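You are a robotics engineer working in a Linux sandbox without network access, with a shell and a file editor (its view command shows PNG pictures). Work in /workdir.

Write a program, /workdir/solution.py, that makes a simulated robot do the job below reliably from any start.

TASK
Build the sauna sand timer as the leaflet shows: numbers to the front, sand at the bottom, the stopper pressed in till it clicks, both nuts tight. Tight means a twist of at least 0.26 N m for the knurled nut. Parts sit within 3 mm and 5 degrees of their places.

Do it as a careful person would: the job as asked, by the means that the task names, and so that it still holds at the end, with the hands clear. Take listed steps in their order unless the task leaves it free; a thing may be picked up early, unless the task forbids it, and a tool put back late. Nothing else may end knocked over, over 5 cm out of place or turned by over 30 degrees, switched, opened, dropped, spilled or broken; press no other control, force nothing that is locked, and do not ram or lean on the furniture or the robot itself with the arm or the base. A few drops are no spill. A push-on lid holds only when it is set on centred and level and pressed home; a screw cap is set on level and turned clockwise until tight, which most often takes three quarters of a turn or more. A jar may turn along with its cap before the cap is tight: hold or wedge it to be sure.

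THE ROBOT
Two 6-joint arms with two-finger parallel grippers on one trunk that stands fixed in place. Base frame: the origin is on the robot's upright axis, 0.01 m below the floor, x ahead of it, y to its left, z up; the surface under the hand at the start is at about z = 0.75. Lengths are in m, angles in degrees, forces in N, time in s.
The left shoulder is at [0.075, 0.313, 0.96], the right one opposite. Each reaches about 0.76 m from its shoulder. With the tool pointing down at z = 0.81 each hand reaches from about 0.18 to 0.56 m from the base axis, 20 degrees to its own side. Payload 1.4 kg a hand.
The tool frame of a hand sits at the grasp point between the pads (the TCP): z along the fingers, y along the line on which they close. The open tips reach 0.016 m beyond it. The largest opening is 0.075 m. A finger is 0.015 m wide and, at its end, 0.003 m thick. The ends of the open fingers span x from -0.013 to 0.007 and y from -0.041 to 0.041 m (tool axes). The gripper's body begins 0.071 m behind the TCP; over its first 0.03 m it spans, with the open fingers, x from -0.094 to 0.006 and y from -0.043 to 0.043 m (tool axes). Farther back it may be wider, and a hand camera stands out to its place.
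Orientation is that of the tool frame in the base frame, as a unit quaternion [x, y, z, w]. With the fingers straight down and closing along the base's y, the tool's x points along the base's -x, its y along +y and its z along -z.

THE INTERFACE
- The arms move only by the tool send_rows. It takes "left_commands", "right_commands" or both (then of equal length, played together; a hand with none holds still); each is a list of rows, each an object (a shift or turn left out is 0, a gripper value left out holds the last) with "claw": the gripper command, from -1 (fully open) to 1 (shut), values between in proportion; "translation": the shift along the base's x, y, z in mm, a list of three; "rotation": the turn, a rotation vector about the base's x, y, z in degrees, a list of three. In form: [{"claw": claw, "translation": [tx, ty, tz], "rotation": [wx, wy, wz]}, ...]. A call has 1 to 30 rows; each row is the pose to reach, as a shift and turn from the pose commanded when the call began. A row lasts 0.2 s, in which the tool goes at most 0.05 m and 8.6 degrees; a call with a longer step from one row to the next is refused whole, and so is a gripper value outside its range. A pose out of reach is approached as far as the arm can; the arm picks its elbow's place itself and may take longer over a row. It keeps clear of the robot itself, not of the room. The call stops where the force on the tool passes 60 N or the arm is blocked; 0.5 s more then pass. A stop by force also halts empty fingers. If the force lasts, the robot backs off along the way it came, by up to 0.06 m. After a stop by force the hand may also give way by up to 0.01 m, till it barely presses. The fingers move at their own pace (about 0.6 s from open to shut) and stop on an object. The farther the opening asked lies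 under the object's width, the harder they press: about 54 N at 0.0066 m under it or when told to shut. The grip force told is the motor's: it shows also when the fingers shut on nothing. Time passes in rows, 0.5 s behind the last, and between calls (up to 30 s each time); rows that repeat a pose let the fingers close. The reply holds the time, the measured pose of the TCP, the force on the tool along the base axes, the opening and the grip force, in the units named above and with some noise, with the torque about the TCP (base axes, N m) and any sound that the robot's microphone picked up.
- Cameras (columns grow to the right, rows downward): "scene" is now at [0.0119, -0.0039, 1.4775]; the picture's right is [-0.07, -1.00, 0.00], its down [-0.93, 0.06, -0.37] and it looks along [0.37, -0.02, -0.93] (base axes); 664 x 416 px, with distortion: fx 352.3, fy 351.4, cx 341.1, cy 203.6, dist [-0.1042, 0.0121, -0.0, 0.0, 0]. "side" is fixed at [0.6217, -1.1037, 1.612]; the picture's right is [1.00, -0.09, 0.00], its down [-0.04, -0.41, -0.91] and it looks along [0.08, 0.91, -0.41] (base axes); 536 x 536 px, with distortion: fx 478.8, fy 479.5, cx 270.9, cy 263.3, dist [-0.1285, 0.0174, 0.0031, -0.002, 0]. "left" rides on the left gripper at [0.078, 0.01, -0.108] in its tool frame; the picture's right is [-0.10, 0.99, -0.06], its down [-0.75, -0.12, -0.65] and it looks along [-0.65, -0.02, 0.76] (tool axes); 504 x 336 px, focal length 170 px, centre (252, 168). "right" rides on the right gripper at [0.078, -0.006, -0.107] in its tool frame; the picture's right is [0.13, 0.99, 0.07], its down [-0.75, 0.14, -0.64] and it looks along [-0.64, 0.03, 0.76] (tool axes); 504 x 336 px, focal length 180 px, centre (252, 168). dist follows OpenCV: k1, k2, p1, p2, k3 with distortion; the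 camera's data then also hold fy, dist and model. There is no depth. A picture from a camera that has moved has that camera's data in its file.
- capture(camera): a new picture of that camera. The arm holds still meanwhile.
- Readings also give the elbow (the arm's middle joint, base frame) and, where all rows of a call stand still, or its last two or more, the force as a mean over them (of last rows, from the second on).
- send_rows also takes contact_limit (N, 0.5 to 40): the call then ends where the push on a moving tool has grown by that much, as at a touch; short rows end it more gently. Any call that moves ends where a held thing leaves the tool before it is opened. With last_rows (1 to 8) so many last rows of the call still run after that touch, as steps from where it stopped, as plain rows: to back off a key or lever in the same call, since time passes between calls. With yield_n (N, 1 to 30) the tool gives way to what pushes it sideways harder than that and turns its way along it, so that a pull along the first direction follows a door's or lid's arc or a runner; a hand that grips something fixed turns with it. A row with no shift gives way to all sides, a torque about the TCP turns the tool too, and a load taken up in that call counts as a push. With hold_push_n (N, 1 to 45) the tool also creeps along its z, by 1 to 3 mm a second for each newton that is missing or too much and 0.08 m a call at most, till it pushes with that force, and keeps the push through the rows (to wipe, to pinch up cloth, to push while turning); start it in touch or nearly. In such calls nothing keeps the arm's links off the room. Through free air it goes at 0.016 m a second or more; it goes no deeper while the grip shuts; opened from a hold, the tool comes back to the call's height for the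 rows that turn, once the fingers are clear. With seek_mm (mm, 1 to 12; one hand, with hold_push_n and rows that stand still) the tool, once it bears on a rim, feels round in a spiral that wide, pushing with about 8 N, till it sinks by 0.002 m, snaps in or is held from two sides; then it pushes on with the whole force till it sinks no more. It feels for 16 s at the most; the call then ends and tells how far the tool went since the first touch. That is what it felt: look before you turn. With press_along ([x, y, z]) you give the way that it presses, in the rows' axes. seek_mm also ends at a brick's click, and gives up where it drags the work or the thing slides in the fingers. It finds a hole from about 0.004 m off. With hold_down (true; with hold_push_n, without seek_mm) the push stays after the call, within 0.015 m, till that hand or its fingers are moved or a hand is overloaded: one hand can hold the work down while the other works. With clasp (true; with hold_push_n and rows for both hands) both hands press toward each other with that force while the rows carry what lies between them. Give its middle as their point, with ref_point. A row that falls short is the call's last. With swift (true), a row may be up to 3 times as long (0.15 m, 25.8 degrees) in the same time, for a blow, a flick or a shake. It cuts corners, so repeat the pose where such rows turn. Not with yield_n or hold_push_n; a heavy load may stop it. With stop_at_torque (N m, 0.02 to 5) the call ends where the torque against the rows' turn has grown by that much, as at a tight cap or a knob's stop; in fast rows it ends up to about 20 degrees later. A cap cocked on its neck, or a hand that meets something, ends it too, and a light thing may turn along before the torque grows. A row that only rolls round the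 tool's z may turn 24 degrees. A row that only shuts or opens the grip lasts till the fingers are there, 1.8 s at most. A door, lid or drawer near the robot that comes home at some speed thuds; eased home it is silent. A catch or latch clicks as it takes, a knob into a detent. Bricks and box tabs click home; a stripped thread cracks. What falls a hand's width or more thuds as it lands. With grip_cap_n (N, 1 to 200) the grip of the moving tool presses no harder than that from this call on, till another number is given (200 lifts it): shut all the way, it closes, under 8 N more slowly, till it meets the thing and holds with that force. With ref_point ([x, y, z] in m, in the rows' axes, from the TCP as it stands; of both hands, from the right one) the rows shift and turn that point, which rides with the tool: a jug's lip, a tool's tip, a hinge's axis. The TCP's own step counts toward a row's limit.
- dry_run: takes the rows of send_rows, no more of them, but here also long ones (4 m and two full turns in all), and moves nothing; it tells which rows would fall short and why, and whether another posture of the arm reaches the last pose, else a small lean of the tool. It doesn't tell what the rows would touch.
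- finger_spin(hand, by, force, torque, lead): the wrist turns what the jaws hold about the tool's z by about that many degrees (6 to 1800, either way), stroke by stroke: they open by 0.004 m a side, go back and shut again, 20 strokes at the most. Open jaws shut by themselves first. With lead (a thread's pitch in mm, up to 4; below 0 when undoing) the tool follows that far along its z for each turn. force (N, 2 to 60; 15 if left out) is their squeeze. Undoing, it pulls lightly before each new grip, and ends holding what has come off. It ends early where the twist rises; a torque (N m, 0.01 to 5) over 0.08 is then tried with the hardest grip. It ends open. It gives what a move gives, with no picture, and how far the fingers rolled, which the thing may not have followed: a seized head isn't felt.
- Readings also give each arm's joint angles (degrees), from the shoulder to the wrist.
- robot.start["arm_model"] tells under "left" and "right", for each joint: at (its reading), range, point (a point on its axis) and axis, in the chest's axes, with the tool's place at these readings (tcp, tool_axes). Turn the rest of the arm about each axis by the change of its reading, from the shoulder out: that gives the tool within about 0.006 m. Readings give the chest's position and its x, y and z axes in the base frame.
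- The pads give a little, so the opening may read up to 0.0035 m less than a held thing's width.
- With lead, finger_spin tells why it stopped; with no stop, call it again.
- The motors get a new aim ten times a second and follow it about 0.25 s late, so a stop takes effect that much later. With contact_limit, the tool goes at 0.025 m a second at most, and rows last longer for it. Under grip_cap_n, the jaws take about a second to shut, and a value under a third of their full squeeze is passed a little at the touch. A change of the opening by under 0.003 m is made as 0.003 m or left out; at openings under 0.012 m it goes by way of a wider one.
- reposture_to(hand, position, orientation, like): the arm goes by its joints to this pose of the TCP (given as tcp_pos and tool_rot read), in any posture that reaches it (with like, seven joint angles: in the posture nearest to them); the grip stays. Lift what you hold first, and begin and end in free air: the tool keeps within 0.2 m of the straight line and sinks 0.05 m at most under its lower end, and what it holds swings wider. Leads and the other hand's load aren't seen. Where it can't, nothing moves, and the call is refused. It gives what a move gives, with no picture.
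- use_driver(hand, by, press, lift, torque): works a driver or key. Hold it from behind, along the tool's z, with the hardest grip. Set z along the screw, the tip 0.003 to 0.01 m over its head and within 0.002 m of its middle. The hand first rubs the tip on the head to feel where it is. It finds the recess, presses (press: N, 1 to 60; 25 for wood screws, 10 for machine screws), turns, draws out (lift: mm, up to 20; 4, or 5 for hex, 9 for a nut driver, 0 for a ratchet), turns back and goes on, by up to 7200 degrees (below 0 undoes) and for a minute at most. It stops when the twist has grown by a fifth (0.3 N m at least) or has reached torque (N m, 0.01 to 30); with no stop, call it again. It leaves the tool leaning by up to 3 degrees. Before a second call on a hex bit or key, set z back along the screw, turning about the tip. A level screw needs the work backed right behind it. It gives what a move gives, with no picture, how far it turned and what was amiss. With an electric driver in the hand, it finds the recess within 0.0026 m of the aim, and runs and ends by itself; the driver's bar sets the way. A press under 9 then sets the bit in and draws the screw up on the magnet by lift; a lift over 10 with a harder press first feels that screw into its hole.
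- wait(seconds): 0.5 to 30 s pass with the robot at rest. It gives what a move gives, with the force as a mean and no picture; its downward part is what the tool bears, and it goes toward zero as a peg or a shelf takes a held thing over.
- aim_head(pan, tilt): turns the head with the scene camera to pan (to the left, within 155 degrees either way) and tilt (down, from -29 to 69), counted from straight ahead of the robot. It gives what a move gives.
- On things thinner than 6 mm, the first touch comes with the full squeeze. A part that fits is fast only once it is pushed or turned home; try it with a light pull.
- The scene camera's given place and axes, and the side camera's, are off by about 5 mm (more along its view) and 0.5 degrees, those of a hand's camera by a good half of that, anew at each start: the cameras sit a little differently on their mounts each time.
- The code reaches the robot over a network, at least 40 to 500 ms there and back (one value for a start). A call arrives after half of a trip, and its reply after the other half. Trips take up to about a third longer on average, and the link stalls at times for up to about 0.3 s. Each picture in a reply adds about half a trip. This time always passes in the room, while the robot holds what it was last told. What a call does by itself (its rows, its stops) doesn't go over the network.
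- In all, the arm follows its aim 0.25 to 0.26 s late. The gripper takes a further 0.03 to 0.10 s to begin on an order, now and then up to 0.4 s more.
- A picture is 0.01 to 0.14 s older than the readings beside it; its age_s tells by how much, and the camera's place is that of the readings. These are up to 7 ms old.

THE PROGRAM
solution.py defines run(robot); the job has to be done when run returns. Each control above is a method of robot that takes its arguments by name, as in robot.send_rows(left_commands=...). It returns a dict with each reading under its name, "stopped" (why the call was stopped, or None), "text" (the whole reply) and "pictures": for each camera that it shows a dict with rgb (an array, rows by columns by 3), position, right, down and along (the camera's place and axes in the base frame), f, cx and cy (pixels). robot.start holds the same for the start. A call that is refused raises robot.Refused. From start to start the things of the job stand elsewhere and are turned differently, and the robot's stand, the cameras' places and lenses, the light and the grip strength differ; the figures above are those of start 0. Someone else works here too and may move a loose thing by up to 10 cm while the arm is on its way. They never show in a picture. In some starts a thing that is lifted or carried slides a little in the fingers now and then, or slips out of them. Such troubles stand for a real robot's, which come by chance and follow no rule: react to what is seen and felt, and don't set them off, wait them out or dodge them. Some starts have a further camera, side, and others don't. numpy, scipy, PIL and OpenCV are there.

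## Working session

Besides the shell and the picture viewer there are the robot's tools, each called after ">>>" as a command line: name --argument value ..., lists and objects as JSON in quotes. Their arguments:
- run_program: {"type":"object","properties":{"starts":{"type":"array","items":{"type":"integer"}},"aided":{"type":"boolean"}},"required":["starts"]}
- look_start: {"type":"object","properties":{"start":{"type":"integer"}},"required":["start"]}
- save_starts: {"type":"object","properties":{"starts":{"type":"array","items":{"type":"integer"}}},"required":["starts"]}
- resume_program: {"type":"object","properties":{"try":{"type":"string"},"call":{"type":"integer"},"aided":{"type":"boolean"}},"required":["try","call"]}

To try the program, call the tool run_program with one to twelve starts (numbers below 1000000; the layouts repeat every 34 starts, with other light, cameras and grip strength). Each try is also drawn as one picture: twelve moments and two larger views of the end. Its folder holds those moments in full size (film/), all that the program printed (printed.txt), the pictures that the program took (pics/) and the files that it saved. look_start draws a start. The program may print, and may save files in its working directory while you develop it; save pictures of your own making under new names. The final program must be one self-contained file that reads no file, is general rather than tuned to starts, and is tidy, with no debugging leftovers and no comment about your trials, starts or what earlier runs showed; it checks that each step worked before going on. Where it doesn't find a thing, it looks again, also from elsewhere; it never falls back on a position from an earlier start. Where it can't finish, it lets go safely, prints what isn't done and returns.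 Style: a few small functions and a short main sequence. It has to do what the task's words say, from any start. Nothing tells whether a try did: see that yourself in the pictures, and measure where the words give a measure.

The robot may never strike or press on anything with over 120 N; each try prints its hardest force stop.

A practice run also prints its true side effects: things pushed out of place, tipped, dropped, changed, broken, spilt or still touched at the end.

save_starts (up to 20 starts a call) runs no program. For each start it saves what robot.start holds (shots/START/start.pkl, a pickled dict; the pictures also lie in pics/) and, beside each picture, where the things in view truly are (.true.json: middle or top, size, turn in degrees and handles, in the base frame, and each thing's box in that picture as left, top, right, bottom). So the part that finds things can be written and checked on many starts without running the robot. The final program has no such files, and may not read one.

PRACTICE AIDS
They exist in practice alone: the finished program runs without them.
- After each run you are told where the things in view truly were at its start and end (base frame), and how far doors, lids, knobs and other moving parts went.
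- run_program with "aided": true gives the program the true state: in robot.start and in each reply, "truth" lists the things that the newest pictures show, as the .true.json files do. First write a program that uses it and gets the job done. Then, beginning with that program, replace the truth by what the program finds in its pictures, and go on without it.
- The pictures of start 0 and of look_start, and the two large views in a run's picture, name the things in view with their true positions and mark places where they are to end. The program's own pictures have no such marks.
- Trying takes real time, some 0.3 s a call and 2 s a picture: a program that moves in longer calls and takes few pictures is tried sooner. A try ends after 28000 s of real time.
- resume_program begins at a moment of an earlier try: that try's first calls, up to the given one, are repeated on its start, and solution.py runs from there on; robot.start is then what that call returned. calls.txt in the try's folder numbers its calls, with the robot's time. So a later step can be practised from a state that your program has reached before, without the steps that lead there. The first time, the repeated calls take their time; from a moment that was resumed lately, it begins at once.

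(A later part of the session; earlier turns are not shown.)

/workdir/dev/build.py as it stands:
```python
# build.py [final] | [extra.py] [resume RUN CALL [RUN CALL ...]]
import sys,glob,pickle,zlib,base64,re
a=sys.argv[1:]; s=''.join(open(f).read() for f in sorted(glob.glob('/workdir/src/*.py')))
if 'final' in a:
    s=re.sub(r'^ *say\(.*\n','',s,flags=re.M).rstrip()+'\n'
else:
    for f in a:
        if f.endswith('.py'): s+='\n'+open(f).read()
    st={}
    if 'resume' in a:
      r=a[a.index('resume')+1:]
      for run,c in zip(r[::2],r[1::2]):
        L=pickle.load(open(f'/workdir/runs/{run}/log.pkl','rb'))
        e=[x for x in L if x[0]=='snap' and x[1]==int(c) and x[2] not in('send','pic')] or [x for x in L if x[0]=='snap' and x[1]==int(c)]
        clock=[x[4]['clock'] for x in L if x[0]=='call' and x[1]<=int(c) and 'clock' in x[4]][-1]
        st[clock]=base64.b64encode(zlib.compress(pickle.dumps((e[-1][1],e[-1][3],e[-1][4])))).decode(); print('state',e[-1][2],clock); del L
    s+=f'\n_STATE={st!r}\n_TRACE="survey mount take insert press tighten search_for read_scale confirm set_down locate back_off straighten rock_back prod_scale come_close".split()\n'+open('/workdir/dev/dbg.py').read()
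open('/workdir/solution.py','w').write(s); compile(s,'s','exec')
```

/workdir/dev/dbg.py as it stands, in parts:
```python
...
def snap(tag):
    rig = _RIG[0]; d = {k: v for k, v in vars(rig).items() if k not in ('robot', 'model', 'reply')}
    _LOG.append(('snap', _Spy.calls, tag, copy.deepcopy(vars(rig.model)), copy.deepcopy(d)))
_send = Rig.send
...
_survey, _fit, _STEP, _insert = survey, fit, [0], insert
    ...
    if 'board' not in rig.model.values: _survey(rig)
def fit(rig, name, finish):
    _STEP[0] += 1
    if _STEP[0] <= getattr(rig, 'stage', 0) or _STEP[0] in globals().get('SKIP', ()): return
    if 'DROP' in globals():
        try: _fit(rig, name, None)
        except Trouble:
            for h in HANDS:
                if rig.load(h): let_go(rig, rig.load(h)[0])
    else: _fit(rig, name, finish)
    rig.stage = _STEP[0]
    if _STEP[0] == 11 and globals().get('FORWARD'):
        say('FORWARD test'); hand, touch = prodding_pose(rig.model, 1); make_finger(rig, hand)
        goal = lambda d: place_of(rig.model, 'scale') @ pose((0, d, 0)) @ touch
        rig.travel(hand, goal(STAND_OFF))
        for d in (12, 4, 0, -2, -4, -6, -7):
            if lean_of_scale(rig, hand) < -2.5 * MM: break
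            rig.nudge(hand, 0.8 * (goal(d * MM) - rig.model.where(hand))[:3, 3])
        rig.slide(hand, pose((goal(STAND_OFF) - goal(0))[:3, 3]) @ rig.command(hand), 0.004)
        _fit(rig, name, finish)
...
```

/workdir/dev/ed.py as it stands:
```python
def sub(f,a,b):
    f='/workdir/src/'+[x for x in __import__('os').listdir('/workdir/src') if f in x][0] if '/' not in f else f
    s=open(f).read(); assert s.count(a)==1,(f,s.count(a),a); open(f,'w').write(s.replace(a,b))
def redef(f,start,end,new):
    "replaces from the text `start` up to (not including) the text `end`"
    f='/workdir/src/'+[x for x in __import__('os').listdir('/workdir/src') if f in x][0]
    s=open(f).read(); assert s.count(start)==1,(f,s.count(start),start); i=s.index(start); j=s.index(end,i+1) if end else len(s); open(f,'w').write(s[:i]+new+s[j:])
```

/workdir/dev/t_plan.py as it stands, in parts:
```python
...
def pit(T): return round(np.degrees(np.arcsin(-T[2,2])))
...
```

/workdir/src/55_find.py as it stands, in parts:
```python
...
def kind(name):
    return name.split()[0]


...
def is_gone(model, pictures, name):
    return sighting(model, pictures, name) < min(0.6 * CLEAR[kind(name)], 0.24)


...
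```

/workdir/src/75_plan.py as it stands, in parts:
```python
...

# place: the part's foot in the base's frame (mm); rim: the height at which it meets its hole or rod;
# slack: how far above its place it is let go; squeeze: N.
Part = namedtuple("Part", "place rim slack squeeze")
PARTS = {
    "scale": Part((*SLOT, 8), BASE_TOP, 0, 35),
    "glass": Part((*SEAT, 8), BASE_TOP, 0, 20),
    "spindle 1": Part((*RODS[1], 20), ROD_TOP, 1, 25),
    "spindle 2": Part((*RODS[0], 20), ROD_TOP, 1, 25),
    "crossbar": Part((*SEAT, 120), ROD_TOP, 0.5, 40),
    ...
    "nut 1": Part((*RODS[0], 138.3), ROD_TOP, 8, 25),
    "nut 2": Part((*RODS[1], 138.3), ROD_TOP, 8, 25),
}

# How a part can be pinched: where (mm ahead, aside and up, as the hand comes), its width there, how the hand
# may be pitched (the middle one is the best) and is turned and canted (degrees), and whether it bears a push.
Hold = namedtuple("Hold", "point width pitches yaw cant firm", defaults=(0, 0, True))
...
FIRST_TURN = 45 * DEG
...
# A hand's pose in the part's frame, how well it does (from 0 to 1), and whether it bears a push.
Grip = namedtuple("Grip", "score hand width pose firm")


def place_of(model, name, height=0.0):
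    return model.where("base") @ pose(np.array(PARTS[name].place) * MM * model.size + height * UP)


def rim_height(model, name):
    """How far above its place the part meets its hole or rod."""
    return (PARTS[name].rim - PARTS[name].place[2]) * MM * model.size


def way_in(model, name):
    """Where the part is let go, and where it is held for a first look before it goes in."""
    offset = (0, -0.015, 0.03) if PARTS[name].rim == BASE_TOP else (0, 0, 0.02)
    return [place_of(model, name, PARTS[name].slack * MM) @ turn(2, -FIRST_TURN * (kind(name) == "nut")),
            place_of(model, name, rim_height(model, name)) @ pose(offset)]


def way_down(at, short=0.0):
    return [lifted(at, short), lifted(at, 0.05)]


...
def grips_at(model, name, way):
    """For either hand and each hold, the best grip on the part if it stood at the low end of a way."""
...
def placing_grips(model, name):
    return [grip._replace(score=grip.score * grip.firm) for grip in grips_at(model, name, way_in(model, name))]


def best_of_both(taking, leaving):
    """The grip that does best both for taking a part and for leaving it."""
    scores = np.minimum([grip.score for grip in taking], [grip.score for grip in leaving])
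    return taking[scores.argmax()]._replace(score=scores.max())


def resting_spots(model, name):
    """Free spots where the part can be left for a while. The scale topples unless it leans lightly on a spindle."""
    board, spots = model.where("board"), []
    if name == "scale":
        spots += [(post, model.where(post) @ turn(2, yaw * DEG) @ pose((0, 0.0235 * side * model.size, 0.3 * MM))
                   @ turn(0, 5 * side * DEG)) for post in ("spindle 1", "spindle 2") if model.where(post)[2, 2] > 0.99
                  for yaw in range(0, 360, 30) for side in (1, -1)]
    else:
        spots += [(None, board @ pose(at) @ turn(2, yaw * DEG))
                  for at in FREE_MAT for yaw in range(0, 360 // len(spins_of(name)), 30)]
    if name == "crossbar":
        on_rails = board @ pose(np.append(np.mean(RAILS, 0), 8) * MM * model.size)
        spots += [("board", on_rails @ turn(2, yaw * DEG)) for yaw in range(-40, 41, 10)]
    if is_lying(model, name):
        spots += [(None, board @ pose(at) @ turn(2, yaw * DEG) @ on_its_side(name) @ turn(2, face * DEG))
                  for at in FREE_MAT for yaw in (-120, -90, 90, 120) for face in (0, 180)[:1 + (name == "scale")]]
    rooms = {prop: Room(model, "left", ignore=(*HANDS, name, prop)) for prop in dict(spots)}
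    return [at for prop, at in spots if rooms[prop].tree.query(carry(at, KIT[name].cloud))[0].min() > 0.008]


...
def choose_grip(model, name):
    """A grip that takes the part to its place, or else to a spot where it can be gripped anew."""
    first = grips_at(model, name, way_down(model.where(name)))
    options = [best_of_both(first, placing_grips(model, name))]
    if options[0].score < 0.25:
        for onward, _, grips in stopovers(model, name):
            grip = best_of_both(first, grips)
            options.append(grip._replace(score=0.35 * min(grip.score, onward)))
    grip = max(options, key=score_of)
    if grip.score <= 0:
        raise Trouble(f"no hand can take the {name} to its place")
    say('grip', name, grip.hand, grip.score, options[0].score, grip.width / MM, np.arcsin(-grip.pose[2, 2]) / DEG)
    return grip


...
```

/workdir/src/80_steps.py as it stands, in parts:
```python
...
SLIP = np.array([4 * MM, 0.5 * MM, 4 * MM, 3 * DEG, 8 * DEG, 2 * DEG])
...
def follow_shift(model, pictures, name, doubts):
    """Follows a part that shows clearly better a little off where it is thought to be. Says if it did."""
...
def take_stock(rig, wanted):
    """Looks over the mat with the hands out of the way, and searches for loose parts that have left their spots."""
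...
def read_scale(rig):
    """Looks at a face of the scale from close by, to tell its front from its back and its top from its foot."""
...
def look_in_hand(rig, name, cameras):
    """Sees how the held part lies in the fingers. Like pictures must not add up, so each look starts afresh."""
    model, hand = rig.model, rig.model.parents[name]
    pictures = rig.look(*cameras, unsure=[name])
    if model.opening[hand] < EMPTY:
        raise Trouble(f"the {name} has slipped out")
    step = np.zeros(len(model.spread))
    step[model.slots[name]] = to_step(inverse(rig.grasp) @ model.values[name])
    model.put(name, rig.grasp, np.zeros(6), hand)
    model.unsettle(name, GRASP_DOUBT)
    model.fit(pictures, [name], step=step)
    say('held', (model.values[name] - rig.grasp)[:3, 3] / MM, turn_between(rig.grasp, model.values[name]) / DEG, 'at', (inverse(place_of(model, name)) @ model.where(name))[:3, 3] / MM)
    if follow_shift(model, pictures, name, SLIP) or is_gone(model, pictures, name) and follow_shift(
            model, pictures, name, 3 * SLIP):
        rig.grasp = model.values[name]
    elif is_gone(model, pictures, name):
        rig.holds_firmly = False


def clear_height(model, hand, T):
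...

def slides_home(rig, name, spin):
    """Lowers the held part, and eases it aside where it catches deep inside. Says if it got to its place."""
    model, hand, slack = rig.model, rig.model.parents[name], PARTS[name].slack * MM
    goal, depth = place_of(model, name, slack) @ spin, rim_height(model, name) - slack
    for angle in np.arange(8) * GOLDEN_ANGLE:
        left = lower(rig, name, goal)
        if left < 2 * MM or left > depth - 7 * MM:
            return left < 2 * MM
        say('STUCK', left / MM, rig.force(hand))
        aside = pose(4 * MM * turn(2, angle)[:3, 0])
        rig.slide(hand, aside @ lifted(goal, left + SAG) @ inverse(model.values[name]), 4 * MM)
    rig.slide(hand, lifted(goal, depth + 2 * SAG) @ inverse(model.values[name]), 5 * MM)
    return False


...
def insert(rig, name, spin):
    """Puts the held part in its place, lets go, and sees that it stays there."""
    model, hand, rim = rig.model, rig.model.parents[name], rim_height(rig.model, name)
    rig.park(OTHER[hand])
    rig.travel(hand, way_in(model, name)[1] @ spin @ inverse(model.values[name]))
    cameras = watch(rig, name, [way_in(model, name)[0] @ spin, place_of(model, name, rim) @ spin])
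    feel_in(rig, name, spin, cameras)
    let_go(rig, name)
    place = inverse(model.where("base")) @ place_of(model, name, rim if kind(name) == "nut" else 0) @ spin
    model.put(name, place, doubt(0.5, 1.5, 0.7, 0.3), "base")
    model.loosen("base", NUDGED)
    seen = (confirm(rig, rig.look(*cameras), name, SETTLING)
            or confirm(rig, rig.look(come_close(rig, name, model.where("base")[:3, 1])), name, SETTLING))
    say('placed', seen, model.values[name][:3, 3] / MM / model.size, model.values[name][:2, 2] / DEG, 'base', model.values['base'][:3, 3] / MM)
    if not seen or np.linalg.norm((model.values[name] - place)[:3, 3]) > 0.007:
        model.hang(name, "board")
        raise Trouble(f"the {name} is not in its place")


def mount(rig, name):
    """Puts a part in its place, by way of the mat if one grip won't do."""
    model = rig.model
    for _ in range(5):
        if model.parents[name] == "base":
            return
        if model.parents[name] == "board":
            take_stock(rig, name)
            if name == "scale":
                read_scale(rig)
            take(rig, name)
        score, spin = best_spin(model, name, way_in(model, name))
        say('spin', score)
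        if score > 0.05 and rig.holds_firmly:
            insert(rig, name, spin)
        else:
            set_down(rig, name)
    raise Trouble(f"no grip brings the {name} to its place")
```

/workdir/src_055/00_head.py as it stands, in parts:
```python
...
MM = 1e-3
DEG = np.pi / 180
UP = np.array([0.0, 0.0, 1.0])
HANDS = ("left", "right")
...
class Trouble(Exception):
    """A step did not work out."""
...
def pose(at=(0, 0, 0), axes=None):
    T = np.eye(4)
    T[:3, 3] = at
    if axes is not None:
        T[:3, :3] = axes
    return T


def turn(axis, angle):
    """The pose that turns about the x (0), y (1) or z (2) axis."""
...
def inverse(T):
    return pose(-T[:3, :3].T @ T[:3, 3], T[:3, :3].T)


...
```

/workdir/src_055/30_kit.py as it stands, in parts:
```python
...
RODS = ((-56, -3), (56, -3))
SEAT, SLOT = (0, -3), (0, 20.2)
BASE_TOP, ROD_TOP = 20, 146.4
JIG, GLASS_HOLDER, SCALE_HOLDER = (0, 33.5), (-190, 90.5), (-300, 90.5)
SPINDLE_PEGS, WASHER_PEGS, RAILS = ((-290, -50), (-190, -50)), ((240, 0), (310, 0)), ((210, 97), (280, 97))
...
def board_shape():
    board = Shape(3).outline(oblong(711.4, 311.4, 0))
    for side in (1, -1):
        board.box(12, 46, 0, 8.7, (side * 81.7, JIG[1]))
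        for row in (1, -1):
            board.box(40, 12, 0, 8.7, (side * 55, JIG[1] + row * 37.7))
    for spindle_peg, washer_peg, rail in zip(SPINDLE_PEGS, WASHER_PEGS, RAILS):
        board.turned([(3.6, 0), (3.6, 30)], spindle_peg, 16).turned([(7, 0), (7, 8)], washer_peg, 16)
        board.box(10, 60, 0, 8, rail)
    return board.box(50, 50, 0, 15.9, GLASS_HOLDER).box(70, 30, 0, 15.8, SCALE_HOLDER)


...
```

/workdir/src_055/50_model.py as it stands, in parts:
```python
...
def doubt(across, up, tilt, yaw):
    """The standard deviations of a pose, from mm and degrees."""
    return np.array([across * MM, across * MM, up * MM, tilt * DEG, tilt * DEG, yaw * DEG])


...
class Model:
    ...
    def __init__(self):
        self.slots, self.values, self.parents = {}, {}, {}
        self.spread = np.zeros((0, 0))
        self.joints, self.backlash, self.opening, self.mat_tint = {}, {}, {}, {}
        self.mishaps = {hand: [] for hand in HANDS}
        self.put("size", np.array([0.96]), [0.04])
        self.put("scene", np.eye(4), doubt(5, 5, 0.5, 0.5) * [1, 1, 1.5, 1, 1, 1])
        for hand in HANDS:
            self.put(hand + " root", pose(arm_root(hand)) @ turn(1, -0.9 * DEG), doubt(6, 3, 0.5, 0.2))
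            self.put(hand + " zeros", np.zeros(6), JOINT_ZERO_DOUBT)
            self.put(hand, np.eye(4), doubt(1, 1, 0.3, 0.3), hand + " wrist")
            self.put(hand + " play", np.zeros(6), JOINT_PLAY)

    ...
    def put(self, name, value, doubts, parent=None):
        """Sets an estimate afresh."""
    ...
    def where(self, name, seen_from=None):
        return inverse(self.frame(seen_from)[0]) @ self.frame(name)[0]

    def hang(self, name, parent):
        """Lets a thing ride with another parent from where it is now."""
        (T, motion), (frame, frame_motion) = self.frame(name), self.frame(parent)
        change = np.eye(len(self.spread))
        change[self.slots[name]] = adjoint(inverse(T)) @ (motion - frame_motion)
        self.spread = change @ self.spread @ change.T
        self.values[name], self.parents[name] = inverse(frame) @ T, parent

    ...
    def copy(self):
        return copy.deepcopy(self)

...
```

```bash
cd /workdir/dev; cp -r ../src ../src_057; cat > /tmp/e1.py <<'EOF'
from ed import *
sub('plan', '''# place: the part's foot in the base's frame (mm); rim: the height at which it meets its hole or rod;
# slack: how far above its place it is let go; squeeze: N.
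Part = namedtuple("Part", "place rim slack squeeze")''', '''# place: the part's foot (mm) in the frame of what bears it; rim: the height at which it meets its hole or rod;
# slack: how far above its place it is let go; squeeze: N.
Part = namedtuple("Part", "place rim slack squeeze bearer", defaults=["base"])''')
sub('plan', '''    "nut 2": Part((*RODS[1], 138.3), ROD_TOP, 8, 25),
}
''', '''    "nut 2": Part((*RODS[1], 138.3), ROD_TOP, 8, 25),
}
# The spindle that the scale leans on when it has to be gripped anew, and its place meanwhile.
PROP, ON_PEG = "spindle 1", Part((*SPINDLE_PEGS[1], 0), PEG_TOP, 1, 25, "mat")
''')
sub('kit', 'BASE_TOP, ROD_TOP = 20, 146.4', 'BASE_TOP, ROD_TOP, PEG_TOP = 20, 146.4, 30')
sub('kit', '[(3.6, 0), (3.6, 30)]', '[(3.6, 0), (3.6, PEG_TOP)]')
redef('plan', 'def place_of(', 'def way_down(', '''def place_of(model, name, height=0.0):
    part = model.parts[name]
    return model.where(part.bearer) @ pose(np.array(part.place) * MM * model.size + height * UP)


def rim_height(model, name):
    """How far above its place the part meets its hole or rod."""
    return (model.parts[name].rim - model.parts[name].place[2]) * MM * model.size


def way_in(model, name):
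    """Where the part is let go, and where it is held for a first look before it goes in."""
    offset = (0, -0.015, 0.03) if PARTS[name].rim == BASE_TOP else (0, 0, 0.02)
    return [place_of(model, name, PARTS[name].slack * MM) @ turn(2, -FIRST_TURN * (kind(name) == "nut")),
            place_of(model, name, rim_height(model, name)) @ pose(offset)]


''')
sub('model', '''        self.mishaps = {hand: [] for hand in HANDS}
''', '''        self.parts, self.mishaps = dict(PARTS), {hand: [] for hand in HANDS}
''')
redef('plan', 'def resting_spots(', '    else:\n        spots += [(None, board @ pose(at) @ turn(2, yaw * DEG))', '''def direct_grip(model, name):
    return best_of_both(grips_at(model, name, way_down(model.where(name))), placing_grips(model, name))


def is_pegged(model):
    return np.linalg.norm(model.where(PROP, "board")[:3, 3] / model.size / MM - ON_PEG.place) < 4


def resting_spots(model, name):
    """Free spots where the part can be left for a while.

    The scale topples unless it leans on a spindle, and a spindle that is not on its peg bears only a light lean.
    """
    board, spots = model.where("board"), []
    if name == "scale":
        posts, foot, lean = ([PROP], 0.033, 9.5) if is_pegged(model) else (["spindle 1", "spindle 2"], 0.025, 5.5)
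        spots += [(post, model.where(post) @ turn(2, yaw * DEG) @ pose((0, foot * side * model.size, 0.4 * MM))
                   @ turn(0, lean * side * DEG)) for post in posts if model.where(post)[2, 2] > 0.99
                  for yaw in range(0, 360, 15 * len(posts)) for side in (1, -1)]
''')
sub('plan', '''    first = grips_at(model, name, way_down(model.where(name)))
    options = [best_of_both(first, placing_grips(model, name))]
    if options[0].score < 0.25:
''', '''    options = [direct_grip(model, name)]
    if options[0].score < GOOD_ENOUGH:
        first = grips_at(model, name, way_down(model.where(name)))
''')
sub('plan', '''Grip = namedtuple("Grip", "score hand width pose firm")
''', '''Grip = namedtuple("Grip", "score hand width pose firm")
GOOD_ENOUGH = 0.25
''')
sub('steps', '''    if follow_shift(model, pictures, name, SLIP) or is_gone(model, pictures, name) and follow_shift(
            model, pictures, name, 3 * SLIP):
''', '''    if any([follow_shift(model, pictures, name, doubts) for doubts in (SLIP, 3 * SLIP)]):
''')
sub('steps', '''def slides_home(rig, name, spin):''', '''def setback(rig, message):
    """The trouble of a part that won't go in. The same grip gets a second try, but no third."""
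    rig.holds_firmly = not rig.after_mishap
    return Trouble(message)


def slides_home(rig, name, spin):''')
sub('steps', '''inverse(model.values[name]), 5 * MM)
    return False
''', '''inverse(model.values[name]), 5 * MM)
    raise setback(rig, f"the {name} jams")
''')
sub('steps', '''    rig.holds_firmly = False
    raise Trouble(f"the {name} doesn't go in")
''', '''    raise setback(rig, f"the {name} doesn't go in")
''')
sub('steps', '''    place = inverse(model.where("base")) @ place_of(model, name, rim if kind(name) == "nut" else 0) @ spin
    model.put(name, place, doubt(0.5, 1.5, 0.7, 0.3), "base")
''', '''    bearer = model.parts[name].bearer
    place = inverse(model.where(bearer)) @ place_of(model, name, rim if kind(name) == "nut" else 0) @ spin
    model.put(name, place, doubt(0.5, 1.5, 0.7, 0.3), bearer)
''')
sub('steps', '''        if model.parents[name] == "base":
            return
        if model.parents[name] == "board":
            take_stock(rig, name)
            if name == "scale":
                read_scale(rig)
''', '''        if model.parents[name] == model.parts[name].bearer:
            return
        if model.parents[name] == "board":
            take_stock(rig, name)
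            if name == "scale":
                read_scale(rig)
                put_up_prop(rig)
''')
sub('steps', '''def mount(rig, name):''', '''def put_up_prop(rig):
    """Puts a spindle on its peg, if the scale will need something firm to lean on."""
    model = rig.model
    if not is_pegged(model) and direct_grip(model, "scale").score < GOOD_ENOUGH:
        model.parts[PROP] = ON_PEG
        fit(rig, PROP, None)
        model.parts[PROP] = PARTS[PROP]
        model.hang(PROP, "board")


def mount(rig, name):''')
sub('/workdir/dev/dbg.py', '''def fit(rig, name, finish):
    _STEP[0] += 1
''', '''def fit(rig, name, finish):
    if rig.model.parts[name] is ON_PEG: return _fit(rig, name, finish)
    _STEP[0] += 1
''')
EOF
PYTHONPATH=. python /tmp/e1.py; cat lib.py | head -40; grep -n "Part\b" *.py | head
```

```text
import sys; sys.path.insert(0,'/workdir/dev')
from u import *
import time
say=print
for _f in sorted(glob.glob('/workdir/src/*.py')): exec(compile(open(_f).read(),_f,'exec'))
def tpose(o,h): return pose(o[h+'_tcp_pos'],Rotation.from_quat(o[h+'_tool_rot']).as_matrix())
def draw(m,p,names,s=3,box=None):
    im=cv2.resize((255*(p.rgb[...,::-1]/255)**.7).astype(np.uint8),None,fx=s,fy=s,interpolation=cv2.INTER_CUBIC)
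    for o in m.outlines([p],names):
        for u in o.uv: cv2.circle(im,tuple((((u+.5)*s-.5)*16).astype(int)),8 if s<4 else 20,(255,0,255),-1,cv2.LINE_AA,4)
    if box is not None:
        c=p.project(carry(inverse(m.camera_frame(p)[0]),box[0]))*s; im=cv2.getRectSubPix(im,box[1],tuple(np.round(c)+.5))
    return im if p.camera=='scene' else im[::-1,::-1].copy()

def rundir(r): return sorted(glob.glob(f'/workdir/runs/{r}'))[-1] if '_' in r else sorted(glob.glob(f'/workdir/runs/*_start{r}'))[-1]
def load(r): return pickle.load(open(rundir(r)+'/log.pkl','rb'))
def model_of(e):
    m=Model(); vars(m).update(copy.deepcopy(e[3])); return m
def views(L):
    "call number, picture, and the model as it was when the arm next moved"
    for i,e in enumerate(L):
        if e[0]=='call' and e[2]=='capture':
            s=next((x for x in L[i:] if x[0]=='snap' and x[2] in('send','end')),None)
            yield e[1],(lambda e=e:Picture(e[3]['camera'],e[4]['pictures'][e[3]['camera']])),s,e[4].get('truth')
def true_err(m,TT):
    out={}
    for n in KIT:
        c=[T for t,T in TT.items() if kind(t)==kind(n)]
        if n in m.values and c and n not in('board','base'):
            E=m.where(n,'base'); out[n]=min(((E[:3,3]-(inverse(TT['base'])@T)[:3,3])*1000 for T in c),key=np.linalg.norm)
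    return out
def rig_at(L,c,tag=None):
    e=[x for x in L if x[0]=='snap' and x[1]==c and (tag is None or x[2].startswith(tag))][-1]
    rig=Rig.__new__(Rig); rig.model=model_of(e); vars(rig).update(copy.deepcopy(e[4])); rig.drive=lambda h,p,**k: print('drive',h,len(p)); return rig
def why(rig,hand,T):
    model,room,load=rig.model,Room(rig.model,hand),rig.load(hand)
    gap=lambda at,l=load: room.gap(lifted(at,-SAG),model.opening[hand],l)
    print('ends',[(e[:3,3],gap(e),gap(e,None)) for e in (model.where(hand),T)])
    for height in room.floor+np.arange(0.05,0.4,0.04):
        path=route(model,hand,T,height); print(round(height-room.floor,2),[int(1000*gap(model.hand_at(hand,j))) for j in path])
```

```bash
cd /workdir/dev; cat > /tmp/e2.py <<'EOF'
from ed import *
redef('steps', 'def put_up_prop(', 'def mount(', '''def put_up_prop(rig):
    """Puts a spindle on its peg, if the scale will need something firm to lean on."""
    model = rig.model
    if is_pegged(model) or direct_grip(model, "scale").score >= GOOD_ENOUGH:
        return
    model.parts[PROP] = ON_PEG
    if direct_grip(model, PROP).score > 0.1:
        fit(rig, PROP, None)
        model.hang(PROP, "board")
    model.parts[PROP] = PARTS[PROP]


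''')
sub('/workdir/dev/dbg.py', 'is ON_PEG', '== ON_PEG')
sub('/workdir/dev/t_plan.py', '''        try:
            for leg''', '''        try:
            if n=='scale' and direct_grip(m,n).score<GOOD_ENOUGH:
                m.parts[PROP]=ON_PEG; g=direct_grip(m,PROP); s+=f'(peg {is_pegged(m):d} {g.hand[0]}{g.score*100:.0f}/{pit(g.pose)})'
                if g.score>.1: m.put(PROP,pose(np.array(ON_PEG.place)*MM*m.size),doubt(1,1,1,1),'board')
                m.parts[PROP]=PARTS[PROP]
            for leg''')
EOF
PYTHONPATH=. python /tmp/e2.py; export OMP_NUM_THREADS=1 OPENBLAS_NUM_THREADS=1; (N=1 python t_plan.py $(seq 0 16) > /tmp/p1.txt 2>&1 &  N=1 python t_plan.py $(seq 17 33) > /tmp/p2.txt 2>&1; wait); cat /tmp/p1.txt /tmp/p2.txt
```

```text
 0 sc:l39/66f 0s
 1 sc:(peg 0 l100/50)l29/50>-155,75>r82/18 9s
 2 sc:l88/82 0s
 3 sc:(peg 0 l99/50)l21/58>-207,-90>l59/50 8s
 4 sc:(peg 0 l100/50)l28/58>-147,75>r80/18 8s
 5 sc:(peg 0 l100/50)l29/58>-214,75>r82/18 8s
 6 sc:(peg 0 l100/50)l29/66>-150,60>r82/18 9s
 7 sc:(peg 0 l99/50)l29/58>-152,75>r82/18 8s
 8 sc:l38/74f 0s
 9 sc:(peg 0 l99/50)l29/58>-150,75>r83/18 8s
10 sc:(peg 0 l99/50)l28/58>-216,75>r81/18 8s
11 sc:(peg 0 l100/50)l28/74>-214,90>r81/18 9s
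12 sc:(peg 0 l99/50)l29/58>-155,75>r83/18 8s
13 sc:l84/66f 0s
14 sc:(peg 0 l99/50)l29/58>-152,60>r84/18 9s
15 sc:l84/66f 0s
16 sc:(peg 0 l100/50)l28/50>-220,105>r81/26 10s
17 sc:(peg 0 l99/50)l21/50>-207,90>r69/26 8s
18 sc:(peg 0 l100/50)l28/66>-149,90>r81/18 9s
19 sc:(peg 0 l99/50)l27/58>-220,90>l78/74 8s
20 sc:l71/58f 0s
21 sc:(peg 0 l99/50)l28/58>-220,105>r80/26 8s
22 sc:(peg 0 l100/50)l13/50>-222,105>r57/26 7s
23 sc:(peg 0 r99/50)l28/50>-150,90>r81/18 8s
24 sc:l59/66f 0s
25 sc:(peg 0 l100/50)l13/50>-149,105>r37/10 7s
26 sc:l84/66f 0s
27 sc:(peg 0 l99/50)l26/58>-212,75>r75/26 8s
28 sc:l62/42 0s
29 sc:l59/50 0s
30 sc:l84/66f 0s
31 sc:(peg 0 r99/50)l28/50>-150,90>r81/18 9s
32 sc:(peg 0 l99/50)l28/50>-216,90>r81/18 8s
33 sc:l83/74f 0s
```

```bash
cd /workdir/dev; echo 'MINUTES = 25; TROUBLES = 3; SKIP = [2, 3, 4, 5, 6, 7, 8, 9, 10, 11]' > g.py; python build.py g.py
```

```text
(no output)
```

>>> run_program --starts '[56,25,37,43]' --aided true

```text
start 56: the program crashed; ended at 280 s after 136 calls; force stops 0; side effects: none; picture: runs/058_start56/film.png
truly, at the start (base frame, m): minute scale middle [0.669, 0.215, 0.807], turned 83.0 degrees; sand glass middle [0.656, 0.106, 0.812], turned 65.0 degrees; spindle middle [0.521, 0.244, 0.802], turned 66.0 degrees; spindle middle [0.51, 0.146, 0.802], turned -67.0 degrees; timer crossbar middle [0.595, -0.316, 0.767], turned 59.0 degrees; timer washer middle [0.517, -0.308, 0.762], turned 68.0 degrees; timer washer middle [0.509, -0.378, 0.762], turned -96.0 degrees; rubber stopper middle [0.479, -0.175, 0.764], turned -176.0 degrees; knurled nut middle [0.455, -0.287, 0.761], turned -112.0 degrees; knurled nut middle [0.436, -0.361, 0.761], turned -130.0 degrees
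truly, at the end (base frame, m): minute scale middle [0.597, -0.077, 0.813], turned -96.0 degrees; sand glass middle [0.656, 0.106, 0.812], turned 65.0 degrees; spindle middle [0.521, 0.244, 0.802], turned 66.0 degrees; spindle middle [0.517, 0.123, 0.802], turned -75.0 degrees; timer crossbar middle [0.595, -0.316, 0.767], turned 59.0 degrees; timer washer middle [0.517, -0.308, 0.762], turned 68.0 degrees; timer washer middle [0.509, -0.378, 0.762], turned -96.0 degrees; rubber stopper middle [0.479, -0.175, 0.764], turned -176.0 degrees; knurled nut middle [0.455, -0.287, 0.761], turned -112.0 degrees; knurled nut middle [0.436, -0.361, 0.761], turned -130.0 degrees
The sand timer is built.
Traceback (most recent call last):
  File "solution.py", line 2305, in run
    snap('end'); say('cpu', round(time.process_time())); pickle.dump(_LOG, open('log.pkl', 'wb'))
                                                         ~~~~~~~~~~~^^^^^^^^^^^^^^^^^^^^^^^^^^^^^
_pickle.PicklingError: Can't pickle <class '<run_path>.Part'>: import of module '<run_path>' failed

start 25: the program crashed; ended at 376 s after 180 calls; force stops 0; side effects: none; picture: runs/058_start25/film.png
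truly, at the start (base frame, m): minute scale middle [0.654, 0.288, 0.8], turned 78.0 degrees; sand glass middle [0.632, 0.186, 0.805], turned -83.0 degrees; spindle middle [0.544, 0.294, 0.795], turned 100.0 degrees; spindle middle [0.483, 0.207, 0.795], turned -164.0 degrees; timer crossbar middle [0.542, -0.19, 0.763], turned 110.0 degrees; timer washer middle [0.465, -0.191, 0.758], turned -69.0 degrees; timer washer middle [0.45, -0.257, 0.758], turned -101.0 degrees; rubber stopper middle [0.447, -0.081, 0.759], turned -90.0 degrees; knurled nut middle [0.397, -0.152, 0.757], turned -147.0 degrees; knurled nut middle [0.381, -0.27, 0.757], turned -138.0 degrees
truly, at the end (base frame, m): minute scale middle [0.56, 0.019, 0.806], turned -103.0 degrees; sand glass middle [0.632, 0.186, 0.805], turned -83.0 degrees; spindle middle [0.544, 0.294, 0.795], turned 100.0 degrees; spindle middle [0.503, 0.214, 0.795], turned -168.0 degrees; timer crossbar middle [0.542, -0.19, 0.763], turned 110.0 degrees; timer washer middle [0.465, -0.191, 0.758], turned -69.0 degrees; timer washer middle [0.45, -0.257, 0.758], turned -101.0 degrees; rubber stopper middle [0.447, -0.081, 0.759], turned -90.0 degrees; knurled nut middle [0.397, -0.152, 0.757], turned -147.0 degrees; knurled nut middle [0.381, -0.27, 0.757], turned -138.0 degrees
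The sand timer is built.
Traceback (most recent call last):
  File "solution.py", line 2305, in run
    snap('end'); say('cpu', round(time.process_time())); pickle.dump(_LOG, open('log.pkl', 'wb'))
                                                         ~~~~~~~~~~~^^^^^^^^^^^^^^^^^^^^^^^^^^^^^
_pickle.PicklingError: Can't pickle <class '<run_path>.Part'>: import of module '<run_path>' failed

start 37: the program crashed; ended at 617 s after 248 calls; force stops 0; side effects: none; picture: runs/058_start37/film.png
truly, at the start (base frame, m): minute scale middle [0.596, 0.372, 0.811], turned 86.0 degrees; sand glass middle [0.591, 0.27, 0.815], turned 57.0 degrees; spindle middle [0.476, 0.381, 0.806], turned 88.0 degrees; spindle middle [0.443, 0.274, 0.806], turned 76.0 degrees; timer crossbar middle [0.566, -0.108, 0.774], turned -57.0 degrees; timer washer middle [0.483, -0.123, 0.769], turned 92.0 degrees; timer washer middle [0.479, -0.189, 0.769], turned 62.0 degrees; rubber stopper middle [0.456, -0.002, 0.77], turned -92.0 degrees; knurled nut middle [0.414, -0.134, 0.768], turned -28.0 degrees; knurled nut middle [0.397, -0.17, 0.768], turned 163.0 degrees
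truly, at the end (base frame, m): minute scale middle [0.542, 0.096, 0.816], turned -94.0 degrees; sand glass middle [0.591, 0.27, 0.815], turned 57.0 degrees; spindle middle [0.476, 0.381, 0.806], turned 88.0 degrees; spindle middle [0.462, 0.278, 0.806], turned 72.0 degrees; timer crossbar middle [0.566, -0.108, 0.774], turned -57.0 degrees; timer washer middle [0.483, -0.123, 0.769], turned 92.0 degrees; timer washer middle [0.479, -0.189, 0.769], turned 62.0 degrees; rubber stopper middle [0.456, -0.002, 0.77], turned -92.0 degrees; knurled nut middle [0.414, -0.134, 0.768], turned -28.0 degrees; knurled nut middle [0.397, -0.17, 0.768], turned 163.0 degrees
Scale: the left hand is held back.
The sand timer is built.
Traceback (most recent call last):
  File "solution.py", line 2305, in run
    snap('end'); say('cpu', round(time.process_time())); pickle.dump(_LOG, open('log.pkl', 'wb'))
                                                         ~~~~~~~~~~~^^^^^^^^^^^^^^^^^^^^^^^^^^^^^
_pickle.PicklingError: Can't pickle <class '<run_path>.Part'>: import of module '<run_path>' failed

start 43: the program crashed; ended at 292 s after 143 calls; force stops 0; side effects: none; picture: runs/058_start43/film.png
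truly, at the start (base frame, m): minute scale middle [0.556, 0.349, 0.812], turned 99.0 degrees; sand glass middle [0.572, 0.246, 0.816], turned -147.0 degrees; spindle middle [0.412, 0.338, 0.807], turned 20.0 degrees; spindle middle [0.443, 0.21, 0.807], turned -105.0 degrees; timer crossbar middle [0.649, -0.185, 0.774], turned -101.0 degrees; timer washer middle [0.552, -0.171, 0.769], turned -74.0 degrees; timer washer middle [0.563, -0.237, 0.769], turned -87.0 degrees; rubber stopper middle [0.507, -0.102, 0.77], turned 179.0 degrees; knurled nut middle [0.475, -0.154, 0.768], turned -72.0 degrees; knurled nut middle [0.473, -0.254, 0.768], turned -176.0 degrees
truly, at the end (base frame, m): minute scale middle [0.566, 0.063, 0.817], turned -82.0 degrees; sand glass middle [0.572, 0.246, 0.816], turned -147.0 degrees; spindle middle [0.412, 0.338, 0.807], turned 20.0 degrees; spindle middle [0.441, 0.224, 0.807], turned -103.0 degrees; timer crossbar middle [0.649, -0.185, 0.774], turned -101.0 degrees; timer washer middle [0.552, -0.171, 0.769], turned -74.0 degrees; timer washer middle [0.563, -0.237, 0.769], turned -87.0 degrees; rubber stopper middle [0.507, -0.102, 0.77], turned 179.0 degrees; knurled nut middle [0.475, -0.154, 0.768], turned -72.0 degrees; knurled nut middle [0.473, -0.254, 0.768], turned -176.0 degrees
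The sand timer is built.
Traceback (most recent call last):
  File "solution.py", line 2305, in run
    snap('end'); say('cpu', round(time.process_time())); pickle.dump(_LOG, open('log.pkl', 'wb'))
                                                         ~~~~~~~~~~~^^^^^^^^^^^^^^^^^^^^^^^^^^^^^
_pickle.PicklingError: Can't pickle <class '<run_path>.Part'>: import of module '<run_path>' failed
```

```bash
cd /workdir/dev; cat > /tmp/e3.py <<'EOF'
from ed import *
sub('/workdir/dev/dbg.py', "copy.deepcopy(vars(rig.model)), copy.deepcopy(d)))", "copy.deepcopy({k: v for k, v in vars(rig.model).items() if k != 'parts'}), copy.deepcopy(d)))")
EOF
PYTHONPATH=. python /tmp/e3.py; grep -v "settle\|lower\|sight\|confirm\|TRUE" ../runs/058_start37/log.txt | cut -c1-170 | head -120
```

```text
[0] > survey
[4] > locate glass
[4] < locate glass True
[4] > locate scale
[4] < locate scale True
[4] > locate crossbar
[4] < locate crossbar True
[4] > locate washer 1
[4] < locate washer 1 True
[4] > locate washer 2
[4] < locate washer 2 True
[4] > locate spindle 1
[4] < locate spindle 1 True
[4] > locate spindle 2
[4] < locate spindle 2 True
[4] > locate stopper
[4] < locate stopper True
[4] > locate nut 1
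[4] < locate nut 1 True
[4] > locate nut 2
[4] < locate nut 2 True
[16] > mount scale 0.6 min
[20] > read_scale
[20] > come_close scale
[23] marks 1.0 0.03 -0.08
[23] > mount spindle 1 0.9 min
[26] > take spindle 1
[26] grip spindle 1 left 0.99 0.99 19.86 50.0
[36] width 19.86 18.0 23.6
[39] held (0.0 -0.2 -0.0) (0.1 0.0 -0.1) at (5.2 -23.0 32.1)
[39] spin 1.0
[39] > insert spindle 1
[40] view 3.6
[46] held (0.2 -0.3 -0.2) (-0.0 0.2 0.0) at (-0.1 -2.3 35.6)
[50] held (0.5 -0.3 -0.7) (0.0 1.3 -0.0) at (0.2 -0.3 32.7)
[51] tap (0.0 0.0 0.0) (0.3 -0.3 -0.5) (-0.1 0.1 0.2) (0.0 1.1 0.5)
[59] placed True (-189.6 -49.7 0.4) (0.2 0.1) base (0.0 31.3 0.0)
[59] > take scale
[59] grip scale left 0.08 0.0 46.96 50.0
[65] SHIFTED scale (0.0 2.6 -0.0) (-0.4 0.0 2.0)
[72] width 46.96 45.6 30.0
[75] held (2.2 -0.3 -3.7) (-0.8 2.4 -0.8) at (-279.8 27.6 19.5)
[75] SHIFTED scale (-0.8 0.2 2.0) (-1.5 0.9 -1.6)
[75] spin 0.0
[75] > set_down scale
[75] spot (-207.6 -38.6 0.9) -105.0 (0.2 -0.0 1.0)
[80] held (-3.9 -0.2 3.2) (-0.2 -3.2 -0.2) at (-207.8 -85.3 30.2)
[84] held (-4.0 -0.2 3.1) (0.5 -3.4 0.6) at (-207.4 -88.3 2.5)
[84] SHIFTED scale (0.5 0.2 -1.8) (1.3 -0.6 2.1)
[89] rests (-208.9 -38.5 -0.5) (13.2 -3.2)
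[92] > read_scale
[92] > come_close scale
[95] SHIFTED scale (0.5 -0.3 -0.3) (-1.3 -1.4 -4.3)
[95] marks 1.0 0.2 0.65
[95] > take scale
[95] grip scale left 0.26 0.12 46.79 90.0
[104] width 46.79 45.4 30.0
[107] held (-5.6 0.4 0.5) (-0.1 -3.3 -0.1) at (-200.3 -94.7 21.9)
[107] spin 0.0
[107] > set_down scale
[107] spot (-198.9 -24.4 1.1) 44.99 (0.1 -0.1 1.0)
[113] held (-5.8 0.3 0.4) (-0.1 -3.5 0.0) at (-197.7 -72.2 17.6)
[117] held (-5.7 0.4 0.5) (-0.1 -3.4 0.2) at (-199.3 -74.8 3.0)
[122] rests (-197.5 -25.7 0.7) (7.2 -7.2)
[125] > read_scale
[125] > come_close scale
[128] marks 1.0 0.17 -0.03
[128] > take scale
[128] grip scale left 0.73 0.73 46.7 26.0
[136] width 46.7 45.4 29.8
[139] held (-0.1 0.0 -1.2) (-0.0 0.6 -0.1) at (-197.6 -80.6 25.7)
[139] spin 0.96
[139] > insert scale
[141] view 3.6
[147] held (-1.2 0.2 -0.9) (1.0 1.5 0.7) at (0.1 -0.7 19.1)
[147] SHIFTED scale (4.9 -0.3 -5.8) (-12.0 -0.1 -5.3)
[151] held (-1.1 -0.5 1.9) (3.1 -0.3 1.0) at (-0.3 2.4 15.9)
[152] tap (0.0 0.0 0.0) (1.5 0.3 2.3) (-0.1 -0.6 0.1) (0.6 0.8 0.5)
[156] tap (-0.4 0.4 0.0) (1.2 -0.3 2.8) (-0.1 -0.5 0.4) (0.2 -0.1 1.3)
[161] tap (0.1 -0.8 0.0) (1.6 -0.9 2.7) (-0.1 -0.5 0.0) (-0.2 0.0 0.6)
[163] tap (0.6 0.8 0.0) (2.2 -0.3 2.3) (-0.3 -0.7 0.3) (0.8 0.5 1.0)
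[167] tap (-1.1 -0.2 0.0) (0.5 -1.3 2.6) (-0.1 -0.5 0.0) (0.3 0.3 0.8)
[171] tap (1.0 -0.7 0.0) (2.1 -1.2 2.6) (-0.2 -0.6 0.1) (0.7 1.4 0.9)
[179] held (-0.1 -0.3 0.5) (1.3 -0.2 0.4) at (0.3 -2.3 18.2)
[179] SHIFTED scale (2.0 -1.0 -4.9) (-12.1 -0.1 -5.6)
[179] SHIFTED scale (-1.4 0.2 -0.4) (0.3 0.1 0.3)
[180] tap (-0.0 0.0 0.0) (2.9 -2.8 4.6) (-0.3 -0.8 -0.3) (-0.8 0.8 1.3)
[184] tap (-0.3 -0.5 0.0) (2.3 -3.7 4.7) (-0.3 -0.8 -0.1) (0.9 0.8 0.6)
[187] tap (0.7 0.3 0.0) (3.3 -2.8 4.9) (-0.2 -0.5 -0.3) (0.2 -0.4 1.4)
[190] tap (-0.9 0.4 0.0) (1.9 -2.8 4.7) (-0.4 -0.8 -0.3) (0.0 0.6 1.4)
[193] tap (0.5 -1.0 0.0) (2.8 -4.5 4.5) (-0.6 -0.7 -0.2) (0.0 -0.3 1.0)
[196] tap (0.4 1.2 0.0) (2.3 -2.2 4.7) (-0.4 -0.6 -0.2) (-0.3 -0.8 2.0)
[207] held (-0.9 -0.4 0.7) (0.6 2.2 -0.4) at (2.5 5.7 23.2)
[207] SHIFTED scale (-2.7 0.9 4.4) (14.0 1.0 5.4)
[208] tap (-0.0 -0.0 0.0) (18.7 4.4 23.4) (-0.3 -4.1 1.6) (2.1 1.2 7.4)
[209] tap (0.7 -0.2 0.0) (18.8 3.5 23.5) (-0.5 -4.3 1.3) (0.2 1.8 5.4)
[210] tap (-0.6 0.8 0.0) (18.2 2.7 23.8) (-0.8 -4.3 1.1) (0.9 1.0 6.2)
[211] tap (-0.2 -1.2 0.0) (18.5 3.3 23.3) (-0.3 -4.1 1.6) (-0.4 1.2 6.5)
[212] tap (1.1 0.9 0.0) (19.3 1.6 23.8) (-0.7 -4.3 1.0) (0.9 0.9 4.7)
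[213] tap (-1.6 0.1 0.0) (17.1 2.2 23.5) (-0.5 -4.0 1.4) (0.7 1.1 4.8)
[214] ! insert scale the left hand is held back
[214] ! mount scale the left hand is held back
[214] > back_off
[217] > mount scale 12.9 min
[217] spin 0.54
[217] > insert scale
[220] view 3.46
[228] held (1.0 -0.1 0.7) (-1.2 -1.1 -0.3) at (-2.9 -4.1 13.1)
[228] SHIFTED scale (0.1 0.3 -0.6) (7.9 -0.4 3.6)
[232] held (0.3 0.0 0.1) (-0.0 0.0 0.1) at (-0.2 -1.5 13.9)
[233] tap (0.0 0.0 0.0) (-0.0 -0.3 -0.1) (-0.1 0.0 0.2) (0.7 -0.3 1.6)
[240] placed True (0.2 20.5 8.5) (0.2 -5.4) base (0.1 31.4 0.0)
[240] > straighten scale 14.2 min
[240] > come_close scale
[244] leans 6.3:3 4.1:0 0.1:4 -0.2:5 -2.4:7 -6.7:14 -6.8:14
[244] lean -6.23 0.3
[244] ! straighten scale the scale can't be seen in its slot
[248] cpu 91
```

```bash
cd /workdir/dev; grep -n "^\[1[34][0-9]\]\|^\[15[01]\]\|^\[179\]\|^\[207\]\|^\[228\]\|^\[232\]\|^\[24[0-9]\]" ../runs/058_start37/log.txt | grep -v lower| cut -c1-170; ls ../runs/058_start37/pics | grep png | tr '\n' ' '; grep -n capture ../runs/058_start37/calls.txt | tail -22
```

```text
142:[131] > confirm scale
143:[131] sight scale 0.8 0.82 63.32 65.34
144:[131] < confirm scale True
145:[132]    settle (-2.6 0.8 -1.6) (-0.1 0.1 -0.1) (0.0 0.1 -0.6 0.4 0.1 -0.1)
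146:[134] > confirm scale
147:[134] sight scale 0.79 0.81 61.6 64.68
148:[134] < confirm scale True
149:[135]    settle (0.5 0.4 -0.6) (0.3 0.0 0.1) (0.0 -0.1 -0.5 0.5 -0.0 0.1)
150:[136] width 46.7 45.4 29.8
151:[139] held (-0.1 0.0 -1.2) (-0.0 0.6 -0.1) at (-197.6 -80.6 25.7)
152:[139] sight scale 0.8 0.82 63.84 64.47
153:[139] sight scale 0.8 0.81 63.84 64.27
154:[139] spin 0.96
155:[139] > insert scale
156:[141] view 3.6
157:[144]    settle (-1.8 0.3 -2.1) (0.2 0.3 -0.2) (-0.0 -0.0 -0.1 -0.1 0.1 0.1)
158:[147] held (-1.2 0.2 -0.9) (1.0 1.5 0.7) at (0.1 -0.7 19.1)
159:[147] sight scale 0.63 0.61 82.11 92.38
160:[147] SHIFTED scale (4.9 -0.3 -5.8) (-12.0 -0.1 -5.3)
161:[147] sight scale 0.61 0.63 92.38 96.24
162:[148]    settle (0.4 1.7 -0.2) (-0.1 -0.1 0.2) (0.1 -0.0 -0.3 0.1 0.2 0.0)
163:[151] held (-1.1 -0.5 1.9) (3.1 -0.3 1.0) at (-0.3 2.4 15.9)
164:[151] sight scale 0.58 0.57 77.62 78.78
165:[151] sight scale 0.58 0.61 77.62 81.67
191:[179] held (-0.1 -0.3 0.5) (1.3 -0.2 0.4) at (0.3 -2.3 18.2)
192:[179] sight scale 0.54 0.58 79.53 96.26
193:[179] SHIFTED scale (2.0 -1.0 -4.9) (-12.1 -0.1 -5.6)
194:[179] sight scale 0.58 0.63 96.26 103.22
195:[179] SHIFTED scale (-1.4 0.2 -0.4) (0.3 0.1 0.3)
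221:[207] held (-0.9 -0.4 0.7) (0.6 2.2 -0.4) at (2.5 5.7 23.2)
222:[207] sight scale 0.48 0.67 76.91 98.83
223:[207] SHIFTED scale (-2.7 0.9 4.4) (14.0 1.0 5.4)
224:[207] sight scale 0.67 0.67 98.83 98.35
242:[228] held (1.0 -0.1 0.7) (-1.2 -1.1 -0.3) at (-2.9 -4.1 13.1)
243:[228] sight scale 0.48 0.62 75.46 84.26
244:[228] SHIFTED scale (0.1 0.3 -0.6) (7.9 -0.4 3.6)
245:[228] sight scale 0.62 0.58 84.26 86.71
247:[232] held (0.3 0.0 0.1) (-0.0 0.0 0.1) at (-0.2 -1.5 13.9)
248:[232] sight scale 0.64 0.7 101.37 105.05
249:[232] sight scale 0.64 0.65 101.37 103.65
254:[240] > confirm scale
255:[240] sight scale 0.62 0.65 85.93 88.86
256:[240] < confirm scale True
257:[240] placed True (0.2 20.5 8.5) (0.2 -5.4) base (0.1 31.4 0.0)
258:[240] > straighten scale 14.2 min
259:[240] > come_close scale
260:[244] leans 6.3:3 4.1:0 0.1:4 -0.2:5 -2.4:7 -6.7:14 -6.8:14
261:[244] lean -6.23 0.3
262:[244] ! straighten scale the scale can't be seen in its slot
263:[248] cpu 91
000_left.png 000_right.png 000_scene.png 000_side.png 005_scene.png 008_right.png 010_right.png 013_right.png 015_left.png 018_left.png 020_left.png 026_scene.png 030_left.png 034_scene.png 039_left.png 043_left.png 051_left.png 060_left.png 061_right.png 065_left.png 066_right.png 076_left.png 077_right.png 085_left.png 088_left.png 097_left.png 102_left.png 103_scene.png 106_left.png 107_scene.png 113_left.png 116_scene.png 119_left.png 124_left.png 127_left.png 133_left.png 139_left.png 140_scene.png 143_left.png 144_scene.png 149_left.png 153_scene.png 156_left.png 159_left.png 163_left.png 168_left.png 176_left.png 177_right.png 181_left.png 182_right.png 211_left.png 212_right.png 242_left.png 243_right.png 265_left.png 266_right.png 269_left.png 270_right.png 278_left.png 279_right.png 283_left.png 117:117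 295.2 s capture
122:122 307.5 s capture
125:125 314.1 s capture
128:128 321.9 s capture
131:131 329.9 s capture
134:134 336.1 s capture
139:139 347.4 s capture
146:146 370.0 s capture
147:147 370.7 s capture
150:150 379.6 s capture
151:151 380.2 s capture
178:178 436.4 s capture
179:179 437.1 s capture
206:206 503.2 s capture
207:207 504.0 s capture
227:227 565.0 s capture
228:228 565.6 s capture
231:231 574.8 s capture
232:232 575.5 s capture
239:239 592.2 s capture
240:240 592.8 s capture
244:244 603.7 s capture
```

```bash
cd /workdir/runs/058_start37/pics; python -c "
import cv2,numpy as np
def L(n): return cv2.resize(cv2.imread(n+'.png')[::-1,::-1],None,fx=1.5,fy=1.5,interpolation=cv2.INTER_CUBIC)
r=[np.hstack([L(a),L(b)]) for a,b in (('163_left','168_left'),('176_left','177_right'),('269_left','270_right'))]
cv2.imwrite('/workdir/pics/b.png',np.vstack(r))"
```

```text
(no output)
```

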